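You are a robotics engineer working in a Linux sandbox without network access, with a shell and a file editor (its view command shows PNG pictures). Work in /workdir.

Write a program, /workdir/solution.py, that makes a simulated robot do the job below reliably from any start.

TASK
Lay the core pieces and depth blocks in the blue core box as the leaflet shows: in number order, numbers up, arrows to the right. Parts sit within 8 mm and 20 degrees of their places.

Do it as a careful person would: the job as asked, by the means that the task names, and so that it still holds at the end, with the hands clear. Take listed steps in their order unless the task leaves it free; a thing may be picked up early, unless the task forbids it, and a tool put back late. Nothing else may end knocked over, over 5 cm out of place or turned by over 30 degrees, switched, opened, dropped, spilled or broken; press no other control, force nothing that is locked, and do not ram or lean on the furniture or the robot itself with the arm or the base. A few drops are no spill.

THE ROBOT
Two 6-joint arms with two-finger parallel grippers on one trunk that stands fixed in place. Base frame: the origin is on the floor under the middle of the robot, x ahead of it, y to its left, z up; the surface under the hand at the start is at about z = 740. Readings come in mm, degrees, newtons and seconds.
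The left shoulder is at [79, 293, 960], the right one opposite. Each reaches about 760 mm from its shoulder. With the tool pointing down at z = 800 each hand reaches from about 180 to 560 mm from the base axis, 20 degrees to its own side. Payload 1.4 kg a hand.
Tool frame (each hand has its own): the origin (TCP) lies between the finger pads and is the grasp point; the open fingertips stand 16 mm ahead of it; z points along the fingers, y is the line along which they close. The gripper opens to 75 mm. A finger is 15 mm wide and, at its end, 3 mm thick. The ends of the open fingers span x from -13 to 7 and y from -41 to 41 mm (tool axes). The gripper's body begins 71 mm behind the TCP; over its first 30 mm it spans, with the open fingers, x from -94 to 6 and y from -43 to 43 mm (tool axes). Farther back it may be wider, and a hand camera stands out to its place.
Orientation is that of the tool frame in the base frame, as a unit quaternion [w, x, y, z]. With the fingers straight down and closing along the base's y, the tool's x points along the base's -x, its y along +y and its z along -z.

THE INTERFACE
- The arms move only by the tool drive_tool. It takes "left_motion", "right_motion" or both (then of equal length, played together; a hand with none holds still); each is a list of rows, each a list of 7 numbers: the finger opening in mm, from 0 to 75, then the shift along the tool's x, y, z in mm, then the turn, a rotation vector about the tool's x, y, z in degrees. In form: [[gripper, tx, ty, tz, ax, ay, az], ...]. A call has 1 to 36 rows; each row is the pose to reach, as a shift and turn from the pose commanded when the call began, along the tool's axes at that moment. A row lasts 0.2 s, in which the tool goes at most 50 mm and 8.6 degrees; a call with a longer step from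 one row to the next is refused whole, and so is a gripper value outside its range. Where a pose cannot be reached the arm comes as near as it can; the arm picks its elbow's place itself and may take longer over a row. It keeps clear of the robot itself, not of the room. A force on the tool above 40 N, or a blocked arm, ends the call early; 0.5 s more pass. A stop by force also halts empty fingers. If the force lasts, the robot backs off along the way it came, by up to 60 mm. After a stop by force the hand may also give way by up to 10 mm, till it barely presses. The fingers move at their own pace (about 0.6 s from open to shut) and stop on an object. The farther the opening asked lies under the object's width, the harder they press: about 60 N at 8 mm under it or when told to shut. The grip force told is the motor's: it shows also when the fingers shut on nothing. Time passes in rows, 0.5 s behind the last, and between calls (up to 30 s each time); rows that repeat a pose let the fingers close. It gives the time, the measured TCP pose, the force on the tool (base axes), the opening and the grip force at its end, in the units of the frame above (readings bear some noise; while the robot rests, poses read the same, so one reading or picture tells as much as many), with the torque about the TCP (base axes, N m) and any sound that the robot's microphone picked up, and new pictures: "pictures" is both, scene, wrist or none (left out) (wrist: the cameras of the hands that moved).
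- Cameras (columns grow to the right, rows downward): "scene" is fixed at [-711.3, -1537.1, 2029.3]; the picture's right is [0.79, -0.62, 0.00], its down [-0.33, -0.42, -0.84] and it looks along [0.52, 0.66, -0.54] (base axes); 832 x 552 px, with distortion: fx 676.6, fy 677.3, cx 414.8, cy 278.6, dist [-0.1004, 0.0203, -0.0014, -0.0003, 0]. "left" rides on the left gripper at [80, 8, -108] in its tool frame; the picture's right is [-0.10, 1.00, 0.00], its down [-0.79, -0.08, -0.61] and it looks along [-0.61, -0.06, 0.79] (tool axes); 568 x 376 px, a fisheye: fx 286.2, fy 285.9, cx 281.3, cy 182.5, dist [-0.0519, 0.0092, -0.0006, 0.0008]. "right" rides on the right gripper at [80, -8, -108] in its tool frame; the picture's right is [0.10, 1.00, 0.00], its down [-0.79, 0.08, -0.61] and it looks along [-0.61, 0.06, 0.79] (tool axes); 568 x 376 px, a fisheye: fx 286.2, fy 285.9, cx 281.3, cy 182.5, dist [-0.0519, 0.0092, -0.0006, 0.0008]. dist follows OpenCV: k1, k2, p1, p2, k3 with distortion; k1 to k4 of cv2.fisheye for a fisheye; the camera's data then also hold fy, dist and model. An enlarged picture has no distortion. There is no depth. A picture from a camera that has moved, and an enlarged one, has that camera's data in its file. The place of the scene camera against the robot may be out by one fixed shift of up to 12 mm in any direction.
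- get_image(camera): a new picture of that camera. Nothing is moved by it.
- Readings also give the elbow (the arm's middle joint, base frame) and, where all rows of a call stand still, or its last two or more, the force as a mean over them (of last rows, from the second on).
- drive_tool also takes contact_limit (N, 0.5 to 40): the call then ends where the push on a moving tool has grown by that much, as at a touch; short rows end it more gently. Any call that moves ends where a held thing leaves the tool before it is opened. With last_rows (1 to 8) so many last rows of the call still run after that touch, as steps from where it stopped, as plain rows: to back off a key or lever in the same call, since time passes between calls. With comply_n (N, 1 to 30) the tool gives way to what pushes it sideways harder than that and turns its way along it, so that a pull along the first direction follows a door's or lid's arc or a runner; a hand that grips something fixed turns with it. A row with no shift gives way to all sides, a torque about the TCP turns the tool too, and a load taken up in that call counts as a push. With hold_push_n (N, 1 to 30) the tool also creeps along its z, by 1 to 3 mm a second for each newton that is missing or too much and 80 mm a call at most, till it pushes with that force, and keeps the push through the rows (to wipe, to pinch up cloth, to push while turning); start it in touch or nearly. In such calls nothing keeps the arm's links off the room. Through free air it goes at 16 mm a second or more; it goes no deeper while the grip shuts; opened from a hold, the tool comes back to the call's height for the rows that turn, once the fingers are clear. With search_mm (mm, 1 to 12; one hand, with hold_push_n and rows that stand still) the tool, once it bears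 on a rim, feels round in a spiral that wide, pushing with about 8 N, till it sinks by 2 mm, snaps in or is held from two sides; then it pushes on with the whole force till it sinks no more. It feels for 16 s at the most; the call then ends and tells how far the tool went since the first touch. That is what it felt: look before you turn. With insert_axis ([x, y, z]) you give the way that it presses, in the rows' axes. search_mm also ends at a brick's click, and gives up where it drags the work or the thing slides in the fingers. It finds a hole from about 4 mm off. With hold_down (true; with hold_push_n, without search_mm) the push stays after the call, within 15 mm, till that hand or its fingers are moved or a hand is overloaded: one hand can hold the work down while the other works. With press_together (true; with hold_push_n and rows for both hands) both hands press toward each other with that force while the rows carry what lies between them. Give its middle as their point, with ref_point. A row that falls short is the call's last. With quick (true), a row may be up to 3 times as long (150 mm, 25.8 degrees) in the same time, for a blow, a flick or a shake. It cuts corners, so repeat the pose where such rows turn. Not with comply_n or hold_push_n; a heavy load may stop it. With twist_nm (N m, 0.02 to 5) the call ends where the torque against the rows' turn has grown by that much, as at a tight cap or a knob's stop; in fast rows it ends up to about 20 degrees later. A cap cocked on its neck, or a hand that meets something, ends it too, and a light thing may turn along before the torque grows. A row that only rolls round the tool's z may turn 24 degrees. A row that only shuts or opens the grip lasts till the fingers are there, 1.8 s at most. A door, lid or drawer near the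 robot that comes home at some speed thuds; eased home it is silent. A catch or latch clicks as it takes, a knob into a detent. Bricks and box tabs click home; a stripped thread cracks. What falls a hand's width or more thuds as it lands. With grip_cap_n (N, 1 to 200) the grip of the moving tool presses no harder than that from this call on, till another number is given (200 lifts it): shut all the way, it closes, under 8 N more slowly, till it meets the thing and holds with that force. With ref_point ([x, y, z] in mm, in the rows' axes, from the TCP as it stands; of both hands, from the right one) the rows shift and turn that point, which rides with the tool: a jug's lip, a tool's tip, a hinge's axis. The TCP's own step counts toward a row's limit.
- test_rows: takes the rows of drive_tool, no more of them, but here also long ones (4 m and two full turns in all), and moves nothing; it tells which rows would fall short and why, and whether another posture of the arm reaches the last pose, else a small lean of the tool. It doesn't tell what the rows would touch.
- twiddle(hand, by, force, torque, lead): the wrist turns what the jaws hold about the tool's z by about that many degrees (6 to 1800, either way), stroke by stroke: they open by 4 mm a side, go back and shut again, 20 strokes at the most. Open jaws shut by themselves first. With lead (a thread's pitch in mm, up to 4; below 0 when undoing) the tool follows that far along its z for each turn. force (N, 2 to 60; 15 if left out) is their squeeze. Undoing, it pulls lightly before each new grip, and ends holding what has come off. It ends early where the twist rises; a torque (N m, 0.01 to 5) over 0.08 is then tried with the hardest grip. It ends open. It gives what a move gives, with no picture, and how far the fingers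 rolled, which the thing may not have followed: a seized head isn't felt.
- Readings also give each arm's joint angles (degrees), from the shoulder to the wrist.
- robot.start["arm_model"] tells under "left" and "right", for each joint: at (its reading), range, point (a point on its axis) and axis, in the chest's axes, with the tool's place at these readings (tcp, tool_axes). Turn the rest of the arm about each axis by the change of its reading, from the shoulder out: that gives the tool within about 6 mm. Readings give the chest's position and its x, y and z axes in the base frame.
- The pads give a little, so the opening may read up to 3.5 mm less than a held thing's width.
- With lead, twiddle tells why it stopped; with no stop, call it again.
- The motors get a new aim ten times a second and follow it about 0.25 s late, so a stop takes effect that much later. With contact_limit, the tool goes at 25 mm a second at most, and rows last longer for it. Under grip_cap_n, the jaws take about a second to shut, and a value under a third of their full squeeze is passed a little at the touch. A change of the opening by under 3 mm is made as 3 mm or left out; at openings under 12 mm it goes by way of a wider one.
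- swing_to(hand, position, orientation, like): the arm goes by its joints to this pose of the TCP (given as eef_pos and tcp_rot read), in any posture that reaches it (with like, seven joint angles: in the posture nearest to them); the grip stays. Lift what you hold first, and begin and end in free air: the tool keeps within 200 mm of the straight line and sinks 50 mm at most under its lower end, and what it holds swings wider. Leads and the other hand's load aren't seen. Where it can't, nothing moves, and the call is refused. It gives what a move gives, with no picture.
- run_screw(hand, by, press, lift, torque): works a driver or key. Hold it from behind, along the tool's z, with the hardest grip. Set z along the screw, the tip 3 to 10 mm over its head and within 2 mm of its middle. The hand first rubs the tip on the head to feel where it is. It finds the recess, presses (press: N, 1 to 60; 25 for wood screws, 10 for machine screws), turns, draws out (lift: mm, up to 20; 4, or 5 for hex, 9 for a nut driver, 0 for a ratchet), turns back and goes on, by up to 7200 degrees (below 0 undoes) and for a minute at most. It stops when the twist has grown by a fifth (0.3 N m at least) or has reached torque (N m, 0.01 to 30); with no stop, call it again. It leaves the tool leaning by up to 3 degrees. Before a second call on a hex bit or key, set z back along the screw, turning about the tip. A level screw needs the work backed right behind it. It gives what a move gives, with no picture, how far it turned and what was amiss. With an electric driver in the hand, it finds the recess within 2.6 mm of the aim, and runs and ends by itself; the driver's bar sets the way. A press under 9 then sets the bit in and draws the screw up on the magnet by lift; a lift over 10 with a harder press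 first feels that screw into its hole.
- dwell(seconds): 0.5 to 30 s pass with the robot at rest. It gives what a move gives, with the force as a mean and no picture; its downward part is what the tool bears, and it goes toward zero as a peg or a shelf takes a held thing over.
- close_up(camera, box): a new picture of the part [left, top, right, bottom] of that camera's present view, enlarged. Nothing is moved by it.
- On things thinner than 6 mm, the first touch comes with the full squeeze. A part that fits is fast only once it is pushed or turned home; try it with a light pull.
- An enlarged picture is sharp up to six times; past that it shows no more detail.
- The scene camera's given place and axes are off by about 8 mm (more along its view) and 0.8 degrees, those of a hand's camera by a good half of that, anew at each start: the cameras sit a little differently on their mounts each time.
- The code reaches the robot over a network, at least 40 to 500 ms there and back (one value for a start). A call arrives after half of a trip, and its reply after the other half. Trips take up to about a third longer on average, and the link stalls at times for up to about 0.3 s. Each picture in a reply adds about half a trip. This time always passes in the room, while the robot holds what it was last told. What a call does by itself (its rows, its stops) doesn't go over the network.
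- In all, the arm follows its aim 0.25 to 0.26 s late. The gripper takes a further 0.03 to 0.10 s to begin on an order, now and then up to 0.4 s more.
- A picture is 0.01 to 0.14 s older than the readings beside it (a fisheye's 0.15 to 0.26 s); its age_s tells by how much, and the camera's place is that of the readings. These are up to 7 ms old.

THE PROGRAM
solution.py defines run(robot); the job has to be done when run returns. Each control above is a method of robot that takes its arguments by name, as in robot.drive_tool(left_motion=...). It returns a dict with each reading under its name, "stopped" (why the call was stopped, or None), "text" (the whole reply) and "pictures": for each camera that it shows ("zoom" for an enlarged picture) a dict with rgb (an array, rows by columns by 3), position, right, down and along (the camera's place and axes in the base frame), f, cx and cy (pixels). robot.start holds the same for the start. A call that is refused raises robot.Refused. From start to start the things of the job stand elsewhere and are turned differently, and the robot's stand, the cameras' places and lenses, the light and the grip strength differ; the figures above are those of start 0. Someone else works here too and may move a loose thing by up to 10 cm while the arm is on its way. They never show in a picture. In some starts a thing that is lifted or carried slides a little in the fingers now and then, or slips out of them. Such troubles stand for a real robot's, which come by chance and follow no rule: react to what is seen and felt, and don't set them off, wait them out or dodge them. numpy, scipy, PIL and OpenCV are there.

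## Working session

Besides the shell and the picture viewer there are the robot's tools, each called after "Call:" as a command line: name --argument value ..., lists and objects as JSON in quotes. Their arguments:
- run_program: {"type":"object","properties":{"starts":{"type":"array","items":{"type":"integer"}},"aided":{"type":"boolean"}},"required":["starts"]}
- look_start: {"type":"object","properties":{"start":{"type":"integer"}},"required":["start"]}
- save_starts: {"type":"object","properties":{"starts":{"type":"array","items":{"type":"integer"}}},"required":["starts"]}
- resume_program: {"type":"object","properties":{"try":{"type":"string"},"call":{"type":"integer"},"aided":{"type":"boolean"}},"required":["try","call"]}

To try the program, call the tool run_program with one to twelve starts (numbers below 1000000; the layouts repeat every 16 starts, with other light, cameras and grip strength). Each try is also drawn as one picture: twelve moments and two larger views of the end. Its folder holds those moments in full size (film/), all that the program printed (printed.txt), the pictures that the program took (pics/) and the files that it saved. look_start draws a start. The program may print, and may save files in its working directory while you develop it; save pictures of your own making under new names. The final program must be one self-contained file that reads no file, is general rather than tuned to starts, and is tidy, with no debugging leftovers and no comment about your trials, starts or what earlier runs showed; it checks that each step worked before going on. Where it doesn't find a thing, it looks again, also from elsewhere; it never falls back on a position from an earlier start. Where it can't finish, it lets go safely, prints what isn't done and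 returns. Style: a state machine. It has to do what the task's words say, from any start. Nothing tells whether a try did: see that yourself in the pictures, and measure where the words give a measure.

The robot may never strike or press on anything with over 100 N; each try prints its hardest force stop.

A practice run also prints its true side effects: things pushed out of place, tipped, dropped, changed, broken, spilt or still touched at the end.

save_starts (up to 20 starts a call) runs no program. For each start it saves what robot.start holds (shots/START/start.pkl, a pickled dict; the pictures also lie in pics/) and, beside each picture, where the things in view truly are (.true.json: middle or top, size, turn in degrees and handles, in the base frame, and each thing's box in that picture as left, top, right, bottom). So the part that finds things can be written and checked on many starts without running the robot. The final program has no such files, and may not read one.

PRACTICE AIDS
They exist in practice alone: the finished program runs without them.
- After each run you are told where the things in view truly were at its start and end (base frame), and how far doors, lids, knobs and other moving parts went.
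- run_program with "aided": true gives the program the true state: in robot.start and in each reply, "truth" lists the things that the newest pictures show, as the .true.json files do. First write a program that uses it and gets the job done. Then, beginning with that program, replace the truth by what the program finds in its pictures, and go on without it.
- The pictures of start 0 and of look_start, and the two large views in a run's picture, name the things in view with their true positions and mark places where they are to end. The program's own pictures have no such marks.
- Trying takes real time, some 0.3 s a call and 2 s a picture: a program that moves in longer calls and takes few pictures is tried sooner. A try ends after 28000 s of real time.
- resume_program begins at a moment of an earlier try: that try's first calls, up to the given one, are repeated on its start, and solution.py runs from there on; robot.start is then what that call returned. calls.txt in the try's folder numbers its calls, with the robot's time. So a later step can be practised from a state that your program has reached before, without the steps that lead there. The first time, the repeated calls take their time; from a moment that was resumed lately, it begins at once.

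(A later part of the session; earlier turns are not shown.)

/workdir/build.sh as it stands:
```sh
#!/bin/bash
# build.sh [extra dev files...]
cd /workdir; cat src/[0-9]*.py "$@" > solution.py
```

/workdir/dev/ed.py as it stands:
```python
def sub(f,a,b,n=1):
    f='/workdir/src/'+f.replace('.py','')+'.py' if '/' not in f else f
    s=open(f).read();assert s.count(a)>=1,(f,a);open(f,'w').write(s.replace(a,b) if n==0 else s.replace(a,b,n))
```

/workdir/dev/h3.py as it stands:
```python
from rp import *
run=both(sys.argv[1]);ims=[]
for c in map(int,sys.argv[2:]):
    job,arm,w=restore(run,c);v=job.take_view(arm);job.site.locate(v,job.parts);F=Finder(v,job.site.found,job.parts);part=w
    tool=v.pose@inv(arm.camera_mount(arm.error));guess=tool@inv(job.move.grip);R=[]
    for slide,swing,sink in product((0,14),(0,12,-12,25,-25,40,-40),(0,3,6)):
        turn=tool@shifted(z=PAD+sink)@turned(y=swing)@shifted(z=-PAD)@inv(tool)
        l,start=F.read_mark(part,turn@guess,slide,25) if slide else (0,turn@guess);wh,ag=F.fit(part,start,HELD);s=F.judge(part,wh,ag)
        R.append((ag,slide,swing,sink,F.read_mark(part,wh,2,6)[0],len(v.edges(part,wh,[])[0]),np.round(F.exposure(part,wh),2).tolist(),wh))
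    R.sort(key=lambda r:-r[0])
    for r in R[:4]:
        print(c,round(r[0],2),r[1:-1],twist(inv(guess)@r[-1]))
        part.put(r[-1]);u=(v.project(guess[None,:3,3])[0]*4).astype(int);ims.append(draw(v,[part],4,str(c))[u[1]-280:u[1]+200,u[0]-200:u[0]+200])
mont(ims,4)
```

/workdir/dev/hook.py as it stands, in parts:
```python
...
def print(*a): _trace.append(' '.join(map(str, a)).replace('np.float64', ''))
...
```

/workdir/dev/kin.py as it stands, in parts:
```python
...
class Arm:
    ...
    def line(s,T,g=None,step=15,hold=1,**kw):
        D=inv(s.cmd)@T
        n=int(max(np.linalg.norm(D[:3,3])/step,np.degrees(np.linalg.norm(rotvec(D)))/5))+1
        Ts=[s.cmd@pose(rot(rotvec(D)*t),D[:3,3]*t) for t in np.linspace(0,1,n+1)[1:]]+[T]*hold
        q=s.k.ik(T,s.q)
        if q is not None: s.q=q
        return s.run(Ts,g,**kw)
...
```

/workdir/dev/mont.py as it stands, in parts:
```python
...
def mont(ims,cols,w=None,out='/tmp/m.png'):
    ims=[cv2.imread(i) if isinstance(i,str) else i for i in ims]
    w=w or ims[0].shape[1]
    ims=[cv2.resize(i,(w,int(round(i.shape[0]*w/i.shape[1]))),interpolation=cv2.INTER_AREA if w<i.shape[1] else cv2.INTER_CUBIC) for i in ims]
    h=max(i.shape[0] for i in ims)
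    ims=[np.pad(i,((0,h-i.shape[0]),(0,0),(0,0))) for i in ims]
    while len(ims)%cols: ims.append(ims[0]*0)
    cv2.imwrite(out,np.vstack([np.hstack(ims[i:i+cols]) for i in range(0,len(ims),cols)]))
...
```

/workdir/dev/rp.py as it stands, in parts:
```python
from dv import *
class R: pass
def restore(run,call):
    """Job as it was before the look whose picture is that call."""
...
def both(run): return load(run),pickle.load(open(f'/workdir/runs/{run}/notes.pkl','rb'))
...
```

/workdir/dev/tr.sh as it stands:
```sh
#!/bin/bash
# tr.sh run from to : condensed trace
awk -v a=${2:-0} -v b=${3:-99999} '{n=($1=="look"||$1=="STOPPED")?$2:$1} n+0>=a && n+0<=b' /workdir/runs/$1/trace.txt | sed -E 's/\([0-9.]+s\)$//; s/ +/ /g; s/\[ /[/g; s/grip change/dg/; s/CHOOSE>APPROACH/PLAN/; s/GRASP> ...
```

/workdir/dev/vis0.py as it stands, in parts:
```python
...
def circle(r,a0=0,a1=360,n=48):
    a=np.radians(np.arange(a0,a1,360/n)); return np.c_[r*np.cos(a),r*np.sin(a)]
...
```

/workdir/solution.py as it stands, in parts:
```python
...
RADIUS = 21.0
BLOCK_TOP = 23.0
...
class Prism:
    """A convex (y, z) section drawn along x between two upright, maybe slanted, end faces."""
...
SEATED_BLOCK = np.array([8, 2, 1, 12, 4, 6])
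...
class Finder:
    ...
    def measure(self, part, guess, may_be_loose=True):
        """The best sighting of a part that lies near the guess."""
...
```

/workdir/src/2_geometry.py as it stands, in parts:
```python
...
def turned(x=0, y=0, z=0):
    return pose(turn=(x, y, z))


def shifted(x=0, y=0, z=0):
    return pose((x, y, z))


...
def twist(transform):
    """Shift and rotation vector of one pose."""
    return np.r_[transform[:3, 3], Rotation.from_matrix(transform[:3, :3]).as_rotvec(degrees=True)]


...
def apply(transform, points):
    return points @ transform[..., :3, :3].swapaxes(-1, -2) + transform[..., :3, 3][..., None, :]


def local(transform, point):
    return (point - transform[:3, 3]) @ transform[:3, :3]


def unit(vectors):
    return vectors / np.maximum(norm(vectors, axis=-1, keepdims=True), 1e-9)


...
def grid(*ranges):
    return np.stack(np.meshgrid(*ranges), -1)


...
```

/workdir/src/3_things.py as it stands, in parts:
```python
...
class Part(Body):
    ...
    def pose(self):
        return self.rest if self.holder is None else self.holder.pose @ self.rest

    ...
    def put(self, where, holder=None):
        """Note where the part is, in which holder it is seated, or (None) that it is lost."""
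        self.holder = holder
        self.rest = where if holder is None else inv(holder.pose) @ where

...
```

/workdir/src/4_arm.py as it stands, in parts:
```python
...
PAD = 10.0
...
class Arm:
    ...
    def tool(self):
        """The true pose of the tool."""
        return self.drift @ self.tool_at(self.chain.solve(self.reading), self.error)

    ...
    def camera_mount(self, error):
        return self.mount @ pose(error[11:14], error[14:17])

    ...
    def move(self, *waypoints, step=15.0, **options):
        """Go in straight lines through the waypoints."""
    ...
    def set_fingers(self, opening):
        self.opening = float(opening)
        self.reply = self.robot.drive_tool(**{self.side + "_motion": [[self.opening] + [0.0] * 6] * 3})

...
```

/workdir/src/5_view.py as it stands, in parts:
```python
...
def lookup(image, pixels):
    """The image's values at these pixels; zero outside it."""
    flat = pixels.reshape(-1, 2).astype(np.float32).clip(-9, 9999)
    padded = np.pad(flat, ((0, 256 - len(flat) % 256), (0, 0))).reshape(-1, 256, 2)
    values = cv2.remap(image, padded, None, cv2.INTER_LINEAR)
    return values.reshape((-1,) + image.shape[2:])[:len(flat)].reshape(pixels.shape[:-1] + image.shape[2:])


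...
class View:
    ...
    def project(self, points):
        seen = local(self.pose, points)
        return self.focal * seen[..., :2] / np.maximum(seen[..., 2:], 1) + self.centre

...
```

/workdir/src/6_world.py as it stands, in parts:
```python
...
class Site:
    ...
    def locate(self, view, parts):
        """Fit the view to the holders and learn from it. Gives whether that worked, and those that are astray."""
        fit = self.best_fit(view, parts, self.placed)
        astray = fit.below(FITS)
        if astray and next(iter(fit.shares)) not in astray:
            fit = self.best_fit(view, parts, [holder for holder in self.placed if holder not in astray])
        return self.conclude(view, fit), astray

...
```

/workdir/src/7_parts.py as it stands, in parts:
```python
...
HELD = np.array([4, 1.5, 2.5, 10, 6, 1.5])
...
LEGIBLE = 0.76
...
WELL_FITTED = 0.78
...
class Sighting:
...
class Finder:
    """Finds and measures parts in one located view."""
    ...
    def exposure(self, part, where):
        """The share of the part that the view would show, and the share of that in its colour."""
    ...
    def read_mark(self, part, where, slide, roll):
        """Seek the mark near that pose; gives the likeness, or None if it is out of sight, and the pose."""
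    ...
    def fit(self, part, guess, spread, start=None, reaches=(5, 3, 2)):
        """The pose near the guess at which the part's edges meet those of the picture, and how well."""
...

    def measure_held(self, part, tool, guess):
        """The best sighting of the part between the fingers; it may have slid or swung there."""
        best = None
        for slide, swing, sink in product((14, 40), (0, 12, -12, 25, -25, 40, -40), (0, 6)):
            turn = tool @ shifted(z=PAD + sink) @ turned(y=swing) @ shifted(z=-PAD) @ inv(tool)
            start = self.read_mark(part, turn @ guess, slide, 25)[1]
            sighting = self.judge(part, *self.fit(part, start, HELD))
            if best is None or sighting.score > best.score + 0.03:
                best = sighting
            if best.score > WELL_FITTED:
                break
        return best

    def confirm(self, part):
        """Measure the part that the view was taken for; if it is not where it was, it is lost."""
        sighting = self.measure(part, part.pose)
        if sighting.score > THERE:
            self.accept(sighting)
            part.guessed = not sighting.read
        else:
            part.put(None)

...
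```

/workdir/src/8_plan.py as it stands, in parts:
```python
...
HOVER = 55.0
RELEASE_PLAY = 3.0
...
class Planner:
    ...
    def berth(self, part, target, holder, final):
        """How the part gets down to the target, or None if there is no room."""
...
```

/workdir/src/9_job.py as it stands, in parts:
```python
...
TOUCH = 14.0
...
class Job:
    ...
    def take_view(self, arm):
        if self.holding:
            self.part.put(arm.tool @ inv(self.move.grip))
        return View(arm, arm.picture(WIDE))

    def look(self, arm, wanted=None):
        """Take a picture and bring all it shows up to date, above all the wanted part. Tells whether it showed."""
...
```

View /tmp/m.png

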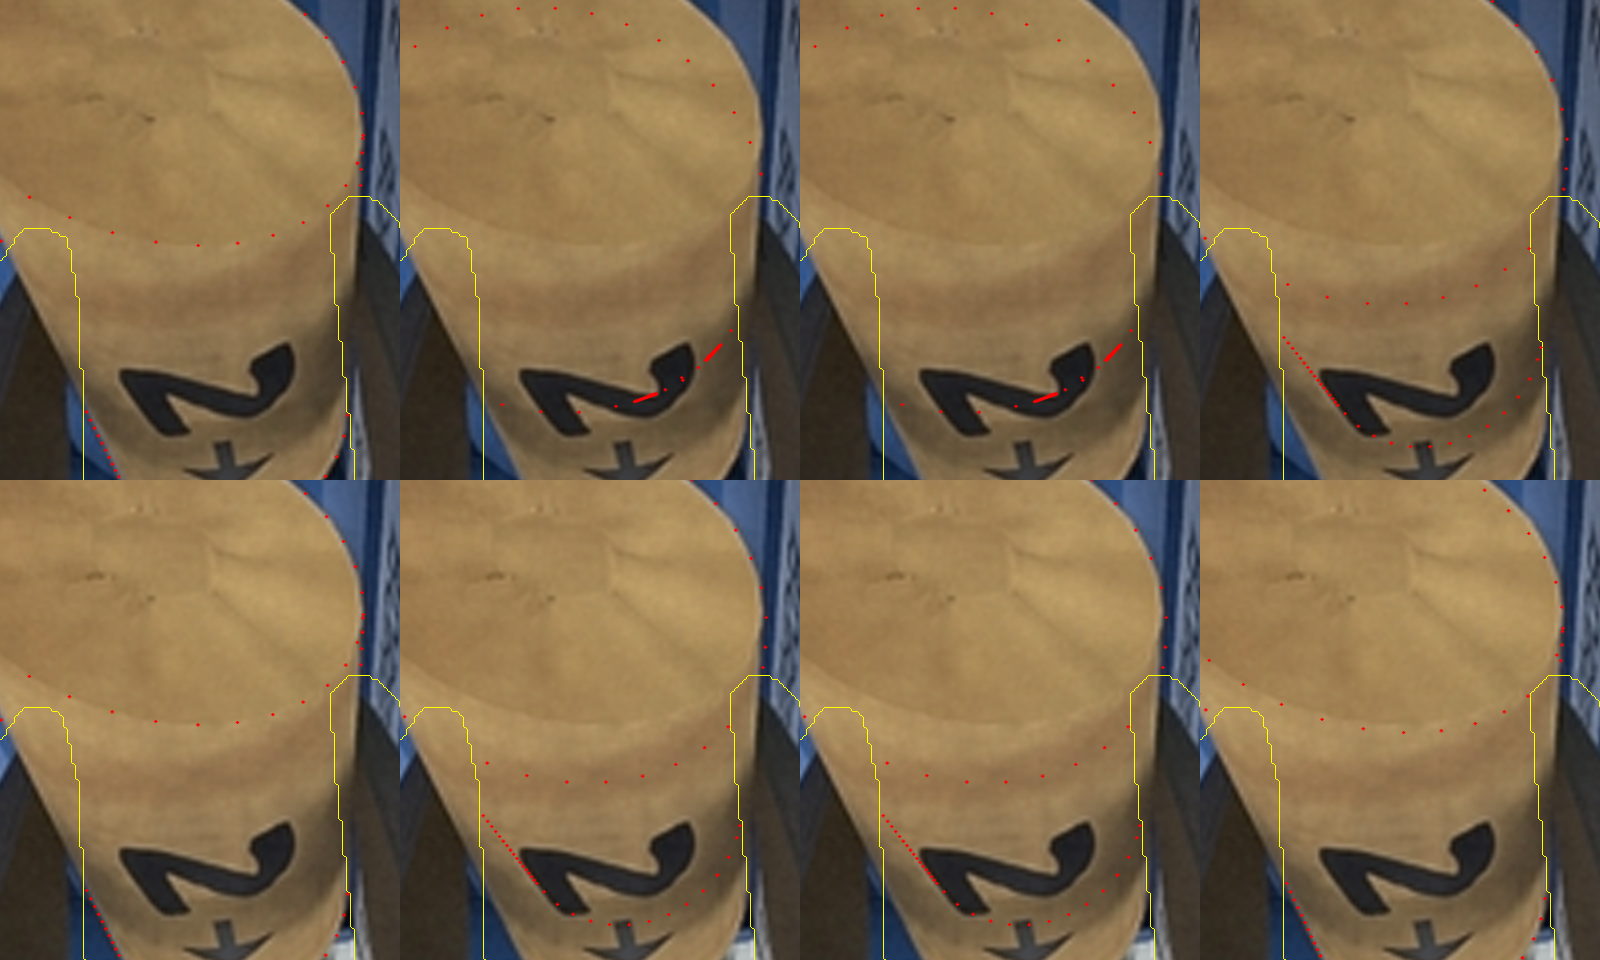

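```bash
cd /workdir/dev; cat > e3.py <<'E'
s=open('/workdir/src/7_parts.py').read()
i=s.index('    def measure_held(');j=s.index('    def confirm(')
open('/workdir/dev/old_held.py','w').write('from dv import *\nclass Old(Finder):\n'+s[i:j])
s=s[:i]+'''    def measure_held(self, part, tool, guess):
        """The best sighting of the part between the fingers; it may have sunk, slid or, seldom, swung there."""
        best = Sighting(0, part, guess)
        for swing, slide, sink in product((0, 12, -12, 25, -25, 40, -40), (0, 14, 40), (0, 3, 6)):
            turn = tool @ shifted(z=PAD + sink) @ turned(y=swing) @ shifted(z=-PAD) @ inv(tool)
            where, agreement = self.fit(part, self.read_mark(part, turn @ guess, slide, 25)[1], HELD)
            read = (self.read_mark(part, where, 2, 6)[0] or 0) > LEGIBLE
            score = min(agreement, self.exposure(part, where)[1] + 0.35) + (0.1 if read else -0.1) - abs(swing) / 500
            if score > best.score + 0.03:
                best = Sighting(score, part, where, read=read)
            if best.score > WELL_FITTED + 0.1:
                break
        return best

'''+s[j:]
open('/workdir/src/7_parts.py','w').write(s)
E
python e3.py; cd ..; ./build.sh dev/hook.py; cd dev; cat > h4.py <<'E'
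from rp import *
from old_held import Old
for name in sys.argv[1:]:
    run=both(name);S=[];T=0
    for n in run[1]:
        if n[6] is None: continue
        c=n[0];job,arm,w=restore(run,c);v=job.take_view(arm)
        if not job.site.locate(v,job.parts)[0]: continue
        F=Old(v,job.site.found,job.parts);tool=v.pose@inv(arm.camera_mount(arm.error));guess=tool@inv(job.move.grip)
        a=F.measure_held(w,tool,guess);t=time.time();b=Finder.measure_held(F,w,tool,guess);T+=time.time()-t;d=twist(inv(a.pose)@b.pose);S.append(b.score)
        if norm(d[:3])>1.5 or norm(d[3:])>2.5 or min(a.score,b.score)<.72: print(' ',c,w.mark,'old %.2f'%a.score,twist(inv(guess)@a.pose),'new %.2f'%b.score,b.read,twist(inv(guess)@b.pose))
    print(name,len(S),np.percentile(S,[0,10,50]).round(2).tolist(),'%.1fs'%T,flush=True)
E
(python h4.py 018_start32 018_start38 018_start42 017_start26 013_start18 > /tmp/a.txt &) ; python h4.py 017_start19 017_start29 017_start30 017_start31 014_start25 014_start27 013_start17 013_start20; sleep 20; cat /tmp/a.txt
```

```text
  34 12.0 old 0.76 [ 1.2 -1.6  0.5  1.5  0.3 -0.1] new 0.93 True [ 0.5  0.   1.1  1.3  0.9 -0. ]
017_start19 19 [0.82, 0.9, 1.02] 4.5s
017_start29 18 [0.84, 0.88, 1.01] 4.1s
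  33 12.0 old 0.68 [ 0.3 -1.6  0.4  1.1 -0.3 -0.1] new 0.86 True [ 0.1 -0.2  0.6  1.1  0.  -0.2]
  113 4 old 0.97 [ 0.3 -0.3 -5.2 -0.1 -4.1 -0. ] new 0.93 True [-0.2 -0.6 -3.8 -0.6 -0.8  0.1]
017_start30 18 [0.78, 0.87, 0.99] 9.8s
017_start31 22 [0.82, 0.86, 1.01] 6.3s
  266 12.7 old 0.90 [-0.4 -0.6 -5.2 -0.6 -0.9 -0.1] new 0.93 True [-1.3 -0.1 -3.8 -0.1 -0.8  0.1]
014_start25 17 [0.85, 0.92, 1.01] 2.4s
014_start27 19 [0.78, 0.83, 1.0] 6.8s
  38 12.0 old 0.80 [ 1.1 -1.5 -0.3  1.   0.2  0. ] new 0.94 True [0.3 0.1 0.4 1.  0.7 0. ]
013_start17 18 [0.84, 0.85, 0.97] 6.8s
013_start20 18 [0.84, 0.87, 1.0] 3.4s
  111 2 old 0.62 [ 3.8 -0.1  0.4  1.  -0.6 -0.4] new 1.00 True [-1.4 -0.4  2.3 -0.  -0.1  0. ]
  113 2 old 0.65 [ 2.6 -0.3  0.8  0.6 -0.3 -0.5] new 1.02 True [-1.4 -0.4  2.3  0.1 -0.   0. ]
  115 2 old 0.57 [ 5.9 -0.1 -2.2 -0.  11.   0.9] new 0.77 False [ -1.1   0.5   0.4  -1.  -39.4  -2.6]
  117 2 old 0.52 [ 0.1  0.5  0.3  0.5 -0.6 -0.1] new 0.75 False [ -1.4   0.6   0.4  -0.9 -39.5  -2.5]
  119 2 old 0.61 [  4.7   0.2  -2.8   0.2 -11.7  -0.7] new 0.75 False [ -1.3   0.6   0.4  -1.  -39.4  -2.5]
  121 2 old 0.55 [ 0.4 -0.4 -0.7 -0.6  1.6 -0.2] new 0.75 False [ -1.3   0.6   0.4  -0.9 -39.5  -2.5]
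  123 2 old 0.58 [  5.6   0.2  -2.5   0.6 -12.2  -0.7] new 0.76 False [ -1.3   0.6   0.3  -0.9 -39.4  -2.5]
  125 2 old 0.59 [  5.5   0.2  -2.5   0.4 -12.   -0.8] new 0.76 False [ -1.3   0.6   0.4  -0.8 -39.4  -2.5]
018_start32 28 [0.75, 0.75, 0.99] 16.2s
  317 12.4 old 0.65 [-0.9 -0.4  0.3 -1.1 -1.2  0. ] new 0.64 True [-0.8 -0.4  0.2 -1.2 -1.2  0. ]
  319 12.4 old 0.67 [-0.8 -0.6 -0.1 -3.  -0.4  0. ] new 0.64 True [-0.3 -0.4 -0.4 -2.6 -0.6  0. ]
018_start38 25 [0.64, 0.87, 0.98] 6.4s
  467 12.9 old 0.81 [ 1.7 -0.3 -1.   0.8  1.  -0.3] new 0.95 True [ 0.4 -0.2 -3.2  0.6  0.6 -0.1]
018_start42 21 [0.82, 0.95, 1.01] 2.8s
  177 12.4 old 0.71 [ 0.6 -1.   0.2  1.4 -0.2  0.1] new 0.69 True [ 0.7 -0.9  0.3  1.4 -0.2  0.1]
017_start26 21 [0.69, 0.92, 1.02] 2.9s
  204 12.4 old 0.80 [ 0.5 -0.5 -0.5 -0.1  0.2 -0. ] new 0.82 True [-0.6 -0.2 -2.8  0.1 -0.4 -0.1]
013_start18 23 [0.78, 0.83, 0.99] 5.6s
```

```bash
cd /workdir/dev; sed -i 's/u\[1\]-280:u\[1\]+200/u[1]-260:u[1]+160/' h3.py; python h3.py 018_start38 317 319; cp /tmp/m.png /tmp/m1.png; python h3.py 017_start26 177; python -c "
import cv2,numpy as np
a=cv2.imread('/tmp/m1.png');b=cv2.imread('/tmp/m.png');cv2.imwrite('/tmp/m.png',np.vstack([a[:420],b]))"
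```

```text
317 0.59 (0, 12, 0, np.float32(0.6075261), 50, [0.86, 0.93]) [-1.4 -0.2  0.  -1.9 10.2  0.2]
317 0.59 (0, 12, 3, np.float32(0.61211467), 50, [0.84, 0.93]) [-0.4 -0.1 -1.9  1.6 13.1 -0.2]
317 0.59 (14, 12, 3, np.float32(0.61211467), 50, [0.84, 0.93]) [-0.4 -0.1 -1.9  1.6 13.1 -0.2]
317 0.58 (14, 12, 0, np.float32(0.57245964), 49, [0.85, 0.92]) [-3.5 -0.4  1.4 -1.9 11.   0.2]
319 0.66 (0, 12, 0, np.float32(0.5812123), 49, [0.85, 0.93]) [-1.3 -0.   0.2 -1.6  9.9  0.2]
319 0.59 (0, 0, 6, np.float32(0.15150438), 55, [0.86, 0.94]) [ 1.6  0.3 -6.4  0.8 -0.9 -0.2]
319 0.57 (14, 12, 0, np.float32(0.5938413), 49, [0.84, 0.92]) [-3.6 -0.4  1.5 -2.5 10.6  0.3]
319 0.57 (0, 0, 0, np.float32(0.8148281), 50, [0.89, 0.98]) [-0.3  0.3 -0.4 -2.9 -0.7 -0. ]
177 0.76 (0, 12, 0, np.float32(0.38491374), 48, [0.83, 0.96]) [  1.3   0.3   0.8   1.9 -14.    0.2]
177 0.76 (14, 12, 0, np.float32(0.38491374), 48, [0.83, 0.96]) [  1.3   0.3   0.8   1.9 -14.    0.2]
177 0.67 (0, 0, 0, np.float32(0.85414135), 50, [0.83, 0.98]) [ 0.7  0.2  0.4  1.5 -0.1  0.1]
177 0.62 (0, -12, 6, np.float32(0.13459349), 59, [0.83, 0.98]) [-1.6  0.4 -6.1  1.2 10.  -0. ]
```

View /tmp/m.png

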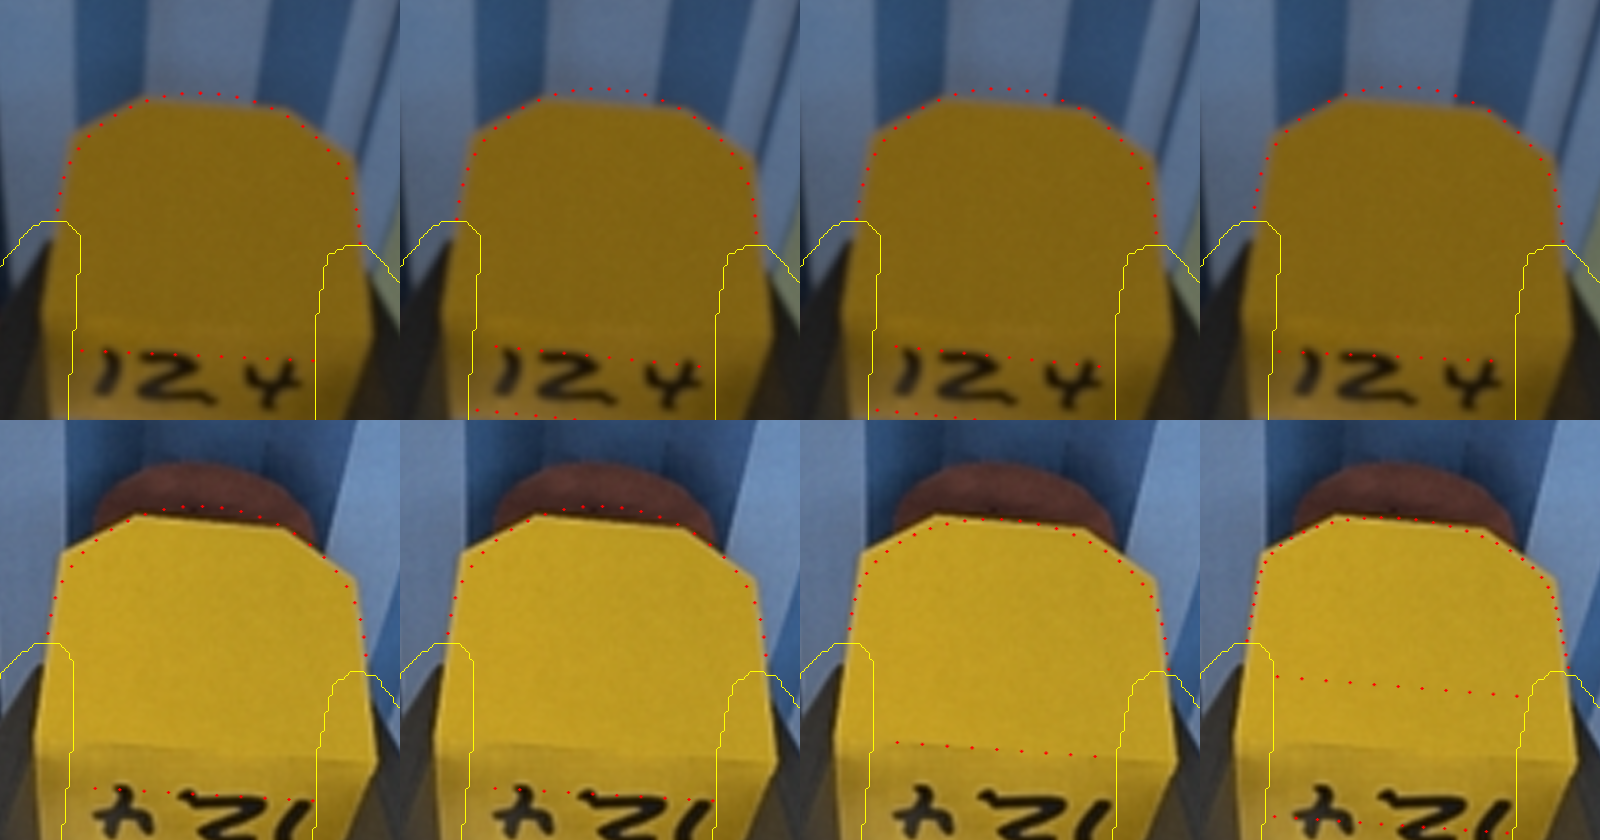

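```bash
cd /workdir/dev; cat > h5.py <<'E'
from rp import *
ims=[]
for name in sys.argv[1:]:
    run=both(name)
    for n in run[1]:
        if n[6] is None or n[6][0] not in (0,7,12,15): continue
        c=n[0];job,arm,w=restore(run,c);v=job.take_view(arm)
        if not job.site.locate(v,job.parts)[0]: continue
        F=Finder(v,job.site.found,job.parts);tool=v.pose@inv(arm.camera_mount(arm.error));T=F.measure_held(w,tool,tool@inv(job.move.grip)).pose
        x=12*np.sign(local(T,v.eye)[0]);P=grid(np.arange(-28,28,.2),np.arange(28,-28,-.2));P=np.dstack([np.full(P.shape[:2],x),P])
        im=lookup(v.rgb,v.project(apply(T,P)))[...,::-1].copy()
        for k in range(-20,21,10): cv2.line(im,(140+5*k,0),(140+5*k,280),(255,255,255));cv2.line(im,(0,140+5*k),(280,140+5*k),(255,255,255))
        cv2.circle(im,(140,140),105,(0,0,255));ims.append(im)
mont(ims,5)
E
python h5.py 017_start26 017_start29 018_start38 014_start25
```

```text
(no output)
```

View /tmp/m.png

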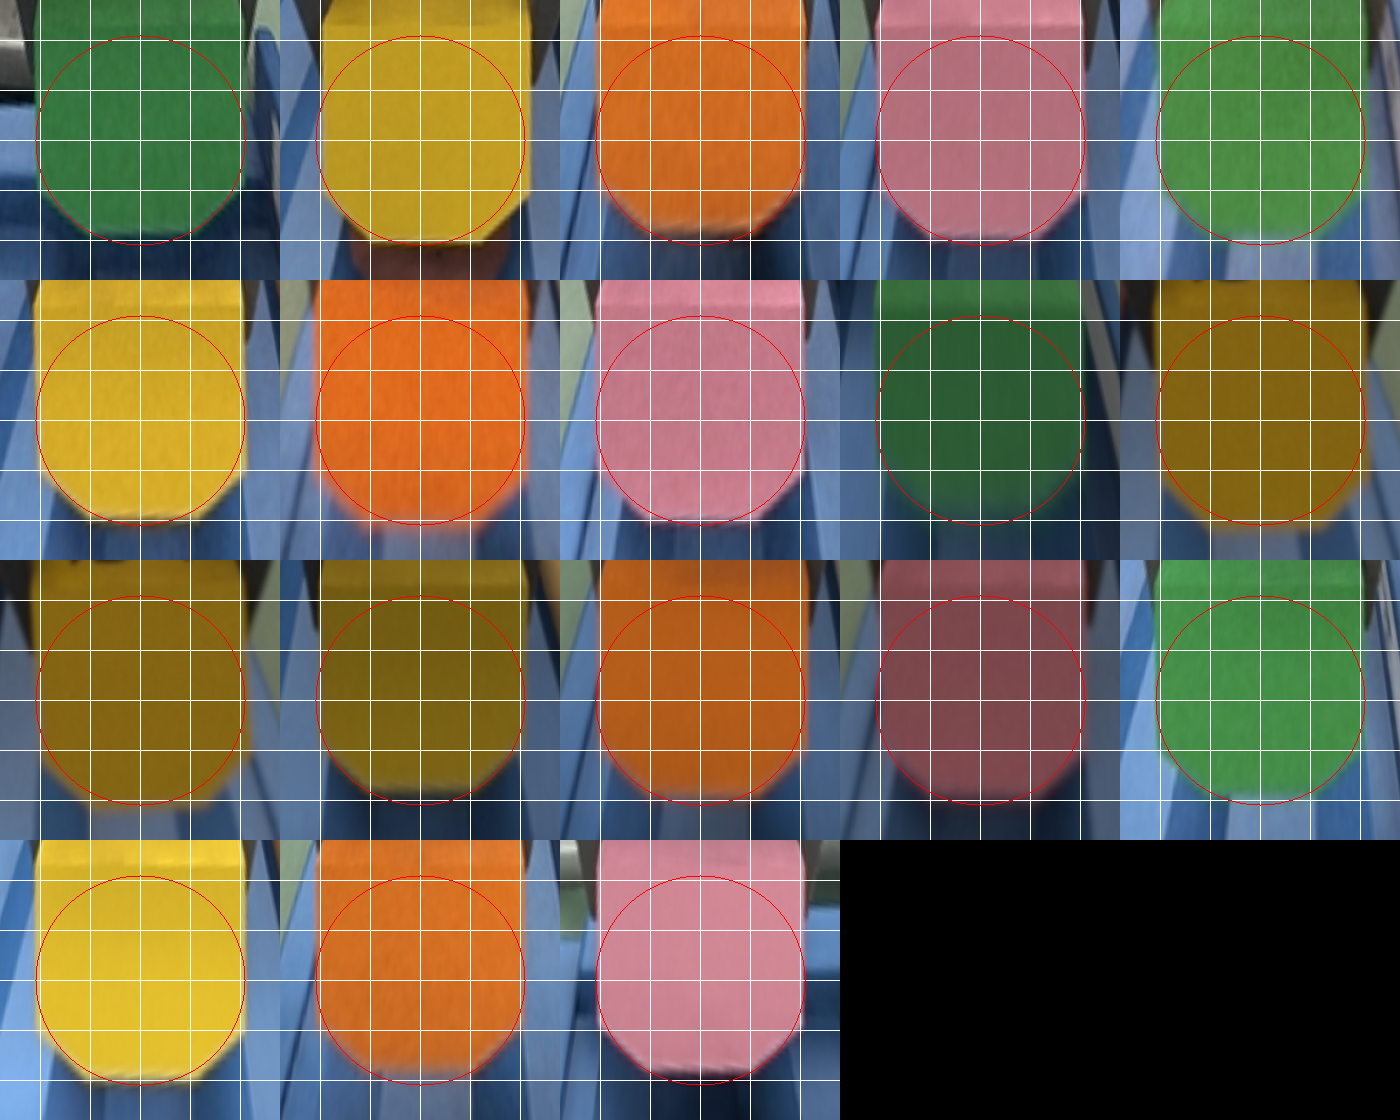

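```bash
cd /workdir/dev; cat > e4.py <<'E'
from ed import sub
sub('3_things','''        angles = np.radians(np.arange(180, 361, 15) if self.is_block else np.arange(0, 360, 10))
        section = RADIUS * np.c_[np.cos(angles), np.sin(angles)]
        if self.is_block:
            section = np.vstack([section, (RADIUS, BLOCK_TOP), (-RADIUS, BLOCK_TOP)])
''','''        angles = np.radians(np.arange(0, 360, 10))
        section = BLOCK_SECTION if self.is_block else RADIUS * np.c_[np.cos(angles), np.sin(angles)]
''')
sub('1_head','BLOCK_TOP = 23.0\n','BLOCK_TOP = 23.0\nBLOCK_SECTION = ((-21, -11), (-11, -21), (11, -21), (21, -11), (21, BLOCK_TOP), (-21, BLOCK_TOP))\n')
E
python e4.py; cd ..; ./build.sh dev/hook.py; cd dev; cat > h6.py <<'E'
from rp import *
import solution
D=[]
for name in sys.argv[1:]:
    run=both(name)
    for n in run[1]:
        if n[7] not in (0,7,12,15): continue
        c=n[0];job,arm,w=restore(run,c)
        if w.pose is None: continue
        v=job.take_view(arm)
        if not job.site.locate(v,job.parts)[0]: continue
        F=Finder(v,job.site.found,job.parts);tool=v.pose@inv(arm.camera_mount(arm.error))
        s=F.measure_held(w,tool,tool@inv(job.move.grip)) if job.holding else F.measure(w,w.pose)
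        if s.score>.6: D.append((F,w,s.pose,job.holding))
def ev(c=10,top=23,hw=21,ln=24,cz=None,bot=21):
    cz=cz or c;A=[]
    for F,w,T,h in D:
        w.prisms=[Prism([(-hw,cz-bot),(c-hw,-bot),(hw-c,-bot),(hw,cz-bot),(hw,top),(-hw,top)],-ln/2,ln/2,step=3)]
        W,a=F.fit(w,T,HELD if h else SEATED_BLOCK);A.append((a,h))
    A=np.array(A);h=A[:,1]>0;print(c,cz,top,hw,ln,bot,'held %.3f (min %.2f) seated %.3f (min %.2f)'%(A[h,0].mean(),A[h,0].min(),A[~h,0].mean(),A[~h,0].min()),flush=True)
print(len(D))
for c in(9,10,11): ev(c)
for cz in(9,11): ev(cz=cz)
for top in(22,24): ev(top=top)
for hw in(20.5,21.5): ev(hw=hw)
for ln in(23,25): ev(ln=ln)
for b in(20,22): ev(bot=b)
E
python h6.py 017_start26 017_start29 018_start38 014_start25 017_start19 017_start30
```

```text
85
9 9 23 21 24 21 held 0.912 (min 0.66) seated 0.958 (min 0.86)
10 10 23 21 24 21 held 0.923 (min 0.67) seated 0.961 (min 0.85)
11 11 23 21 24 21 held 0.903 (min 0.66) seated 0.957 (min 0.83)
10 9 23 21 24 21 held 0.914 (min 0.64) seated 0.959 (min 0.85)
10 11 23 21 24 21 held 0.919 (min 0.68) seated 0.959 (min 0.84)
10 10 22 21 24 21 held 0.905 (min 0.68) seated 0.933 (min 0.79)
10 10 24 21 24 21 held 0.918 (min 0.65) seated 0.968 (min 0.89)
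10 10 23 20.5 24 21 held 0.909 (min 0.75) seated 0.843 (min 0.70)
10 10 23 21.5 24 21 held 0.862 (min 0.62) seated 0.921 (min 0.85)
10 10 23 21 23 21 held 0.830 (min 0.68) seated 0.851 (min 0.68)
10 10 23 21 25 21 held 0.868 (min 0.66) seated 0.933 (min 0.86)
10 10 23 21 24 20 held 0.908 (min 0.68) seated 0.959 (min 0.83)
10 10 23 21 24 22 held 0.926 (min 0.68) seated 0.960 (min 0.87)
```

```bash
cd /workdir; W=200 dev/tr.sh 018_start32 174 232 | grep -v DIVERT; cd dev; python rp.py 018_start32 144 149 152 161 | cut -c1-200; sed -n 150,162p ../runs/018_start32/calls.txt | tr '\n' ';'
```

```text
 look 174 right [0.92] [-0.8 0.5 -0.4] 0.2s 2:[454.3 -80.7 769.6] y94 r21 p0
174 REL 2:[454.3 -80.7 769.6] y94 r21 p0 off [0.2 4.5 -1.5 20.8 -0. 0. ] 
174 PLAN 2:[454.3 -80.7 769.6] y94 r21 p0 | right cost 4.8 relay -> [459. -80. 771.] r-0  [-0. 0.] -> [20. 1.] 
178 GRASP>SHIFT gap 41.6 dg [-0.5 0. 0.1 0.1 0.1 0. ] F [-1.8, -1.3, 1.2] 
183 SHIFT>RELEASE miss [-0.8 1. 0. 0.4 0.2 0. ] F [-4.3, -1.8, -1.1] 
 look 186 right [0.94] [-1.2 0.3 -0.3] 0.4s 2:[449.4 -80.1 769.3] y93 r-2 p-0
186 REL 2:[449.4 -80.1 769.3] y93 r-2 p-0 off [0.9 9.5 -1.9 -1.8 0. -0.5] 
186 PLAN 2:[449.4 -80.1 769.3] y93 r-2 p-0 | right cost 1.3 HOME -> [516. -18. 769.] r0  [0. -8.] -> [1. 8.] 
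190 GRASP gap 41.6 dg [-0.3 -0. 0.2 0.1 -0.2 0. ] F [4.6, 4.0, 4.0] 
193 CARRY gap 41.6 dg [-0.4 -0.1 1.6 0.7 0.1 0.4] berth [10.5 10.5] 
195 LOWER miss [0.6 -0.7 1. 0.2 -0.1 0.1] F [-4.1, -1.6, -3.1] 
198 REL 2:[514.4 -20.3 769.4] y-87 r-1 p0 off [-0.8 -1.5 0.1 -0.9 -0.1 -0.3] 
198 PLAN 3:[333.1 -452.8 765. ] y-89 r1 p-0 | right cost 0.4 HOME -> [521. -99. 769.] r0  [4. 0.] -> [3. 0.] 
206 GRASP gap 41.5 dg [-0.1 -0. 0.2 -0.1 0.1 -0. ] F [-0.4, 0.3, -0.2] 
207 HACKDROP row 5/42 at [335. -448. 859.]
210 CARRY>CHOOSE 
 look 212 right [0.88, 0.68] [-0.2 -0.3 0.5] 0.6s 3:[331.3 -454.2 764.9] y-90 r0 p-0
212 SEARCH>CHOOSE 
212 PLAN 3:[331.3 -454.2 764.9] y-90 r0 p-0 | right cost 0.5 HOME -> [521. -99. 769.] r0  [4. 0.] -> [4. 0.] 
218 GRASP gap 41.6 dg [0.7 -0. 0.6 -0.2 -0.2 -0. ] F [0.1, -0.2, 0.6] 
221 CARRY gap 41.6 dg [0. 0.1 0.6 0.4 0. 0.1] berth [6.8 6.8] 
223 LOWER miss [0.4 0.4 0.7 -0. -0.1 0.2] F [2.8, 0.1, 1.1] 
226 REL 3:[521.6 -99.4 769.4] y-86 r-0 p0 off [-2.4 -0.2 0.1 -0.1 -0. -0.1] 
226 PLAN 4:[328.4 334.9 765. ] y-90 r-0 p0 | left cost 4.0 relay -> [378. 22. 769.] r0  [-0. -0.] -> [0. 0.] 
144 True doubt [] 0.2s 2:[447.2 -81.7 823. ] y93 r1 p0 LOOSE
149 True doubt [] 0.2s 2:[454.2 -81.7 769.6] y93 r20 p-0
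150 401.3 s drive_tool;151 401.4 s close_up;152 404.8 s drive_tool;153 405.8 s drive_tool;154 406.8 s drive_tool;155 408.2 s drive_tool;156 410.4 s drive_tool;157 411.6 s drive_tool;158 412.6 s drive_tool;159 414.6 s drive_tool;160 416.4 s drive_tool;161 416.5 s close_up;162 432.3 s drive_tool;Traceback (most recent call last):
  File "/workdir/dev/rp.py", line 26, in <module>
    job,arm,w=restore(run,c);before={p:desc(p) for p in job.parts};t=time.time();v=job.take_view(arm);job.take_view=lambda a:v;ok=job.look(arm,w)
                                                                                   ~~~~~~~~~~~~~^^^^^
  File "/workdir/solution.py", line 1651, in take_view
    return View(arm, arm.picture(WIDE))
                     ~~~~~~~~~~~^^^^^^
  File "/workdir/dev/rp.py", line 11, in <lambda>
    a.picture=lambda box:L[call][2]['pictures']['zoom']
                         ~~~~~~~~~~~~~~~~~~~~~~^^^^^^^^
KeyError: 'zoom'
```

View /tmp/m.png

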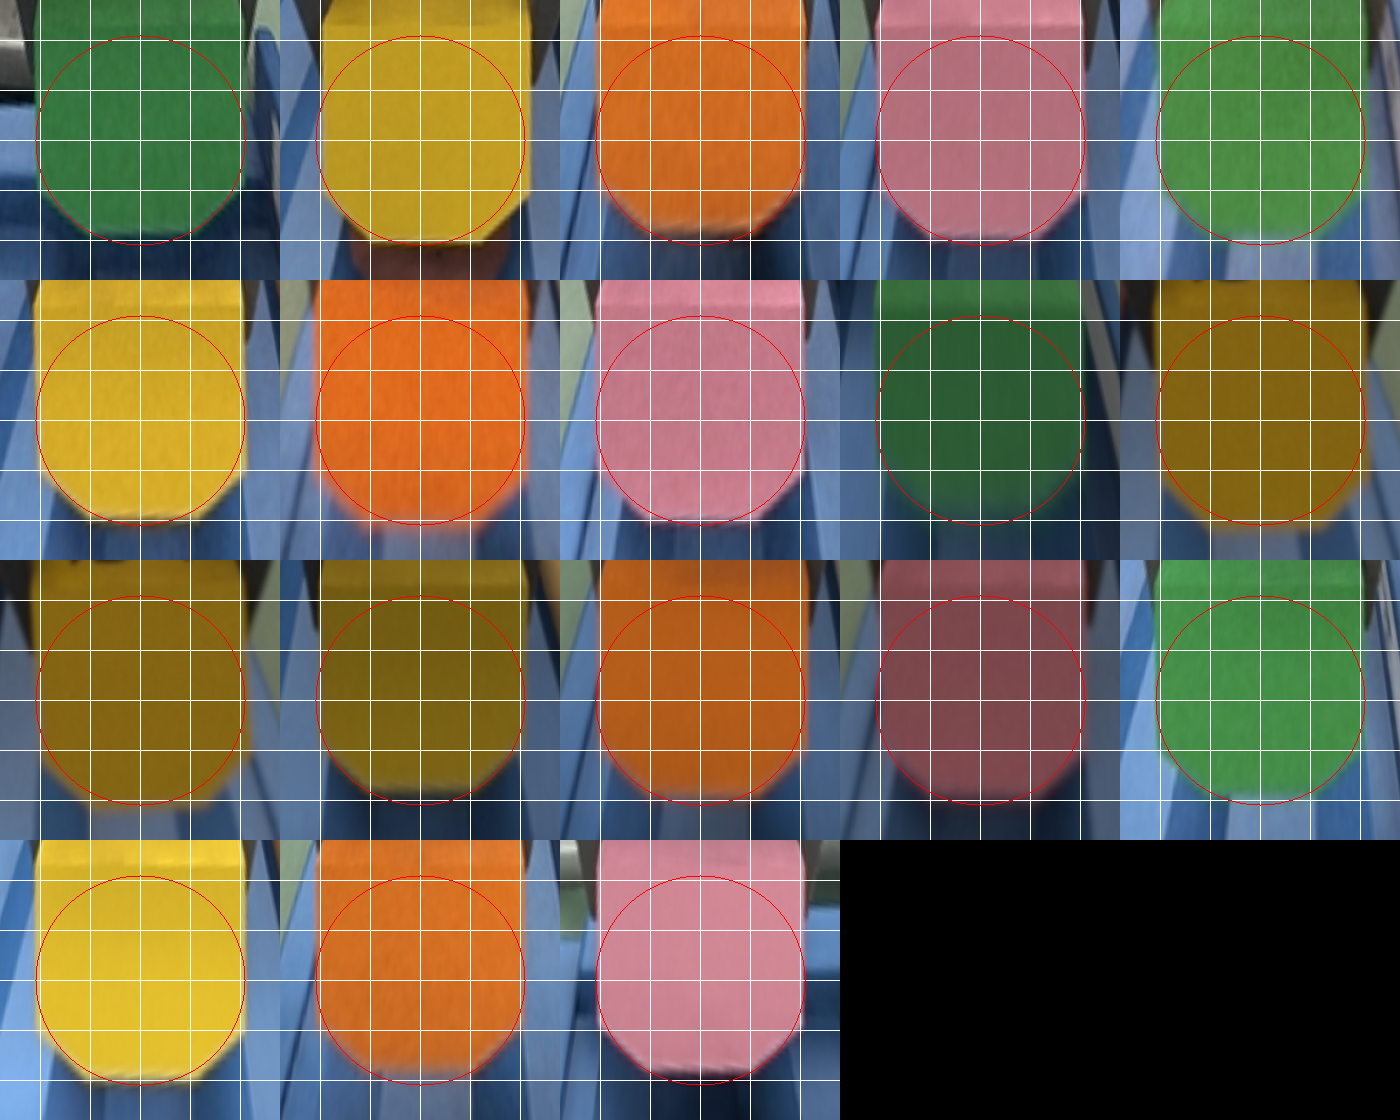

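```bash
cd /workdir/dev; cat > e5.py <<'E'
from ed import sub
sub('9_job','''class State(Enum):''','''def backed_off(tool):
    """The pose from which leaning fingers slip round a part, and to which they leave it, without rubbing it."""
    closing = tool[:3, 1]
    return pose(22 * unit((0, 0, 1) - closing[2] * closing)) @ tool


class State(Enum):''')
sub('9_job','arm.move(shifted(z=HOVER - 12) @ tool, tool, contact_limit=TOUCH)','arm.move(shifted(z=21) @ backed_off(tool), backed_off(tool), tool, contact_limit=TOUCH)')
sub('9_job','''        arm.move(shifted(z=HOVER) @ arm.tool)
        self.look(arm, part)
        return State.CHOOSE
''','''        return self.withdraw()
''')
sub('9_job','''        arm.move(shifted(z=HOVER) @ arm.tool, step=12)
        self.look(arm, part)
        return State.CHOOSE
''','''        return self.withdraw()
''')
sub('9_job','''    def dropped(self):''','''    def withdraw(self):
        """Rise from the part with open fingers, and see how it lies."""
        arm = self.move.arm
        arm.move(backed_off(arm.tool), shifted(z=HOVER - 22) @ backed_off(arm.tool), step=12)
        self.look(arm, self.part)
        return State.CHOOSE

    def dropped(self):''')
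sub('9_job','''"""Let go, rise, and see how the part lies."""''','''"""Let go; the part counts as doubtful till it is seen again."""''')
sub('9_job','''        arm.set_fingers(move.width + 2 * RELEASE_PLAY)
        part.put(self.berth.final''','''        arm.set_fingers(move.width + 2 * RELEASE_PLAY)
        part.put(self.berth.final''')
E
python e5.py; echo 'LIFT_P, MID_P, SEED = 0.0, 0.45, 0' > pB.py; echo 'MAX_CALLS = 1300' >> pB.py; cd ..; ./build.sh dev/hook.py dev/pB.py dev/drop.py; python -c "import solution"
```

```text
(no output)
```

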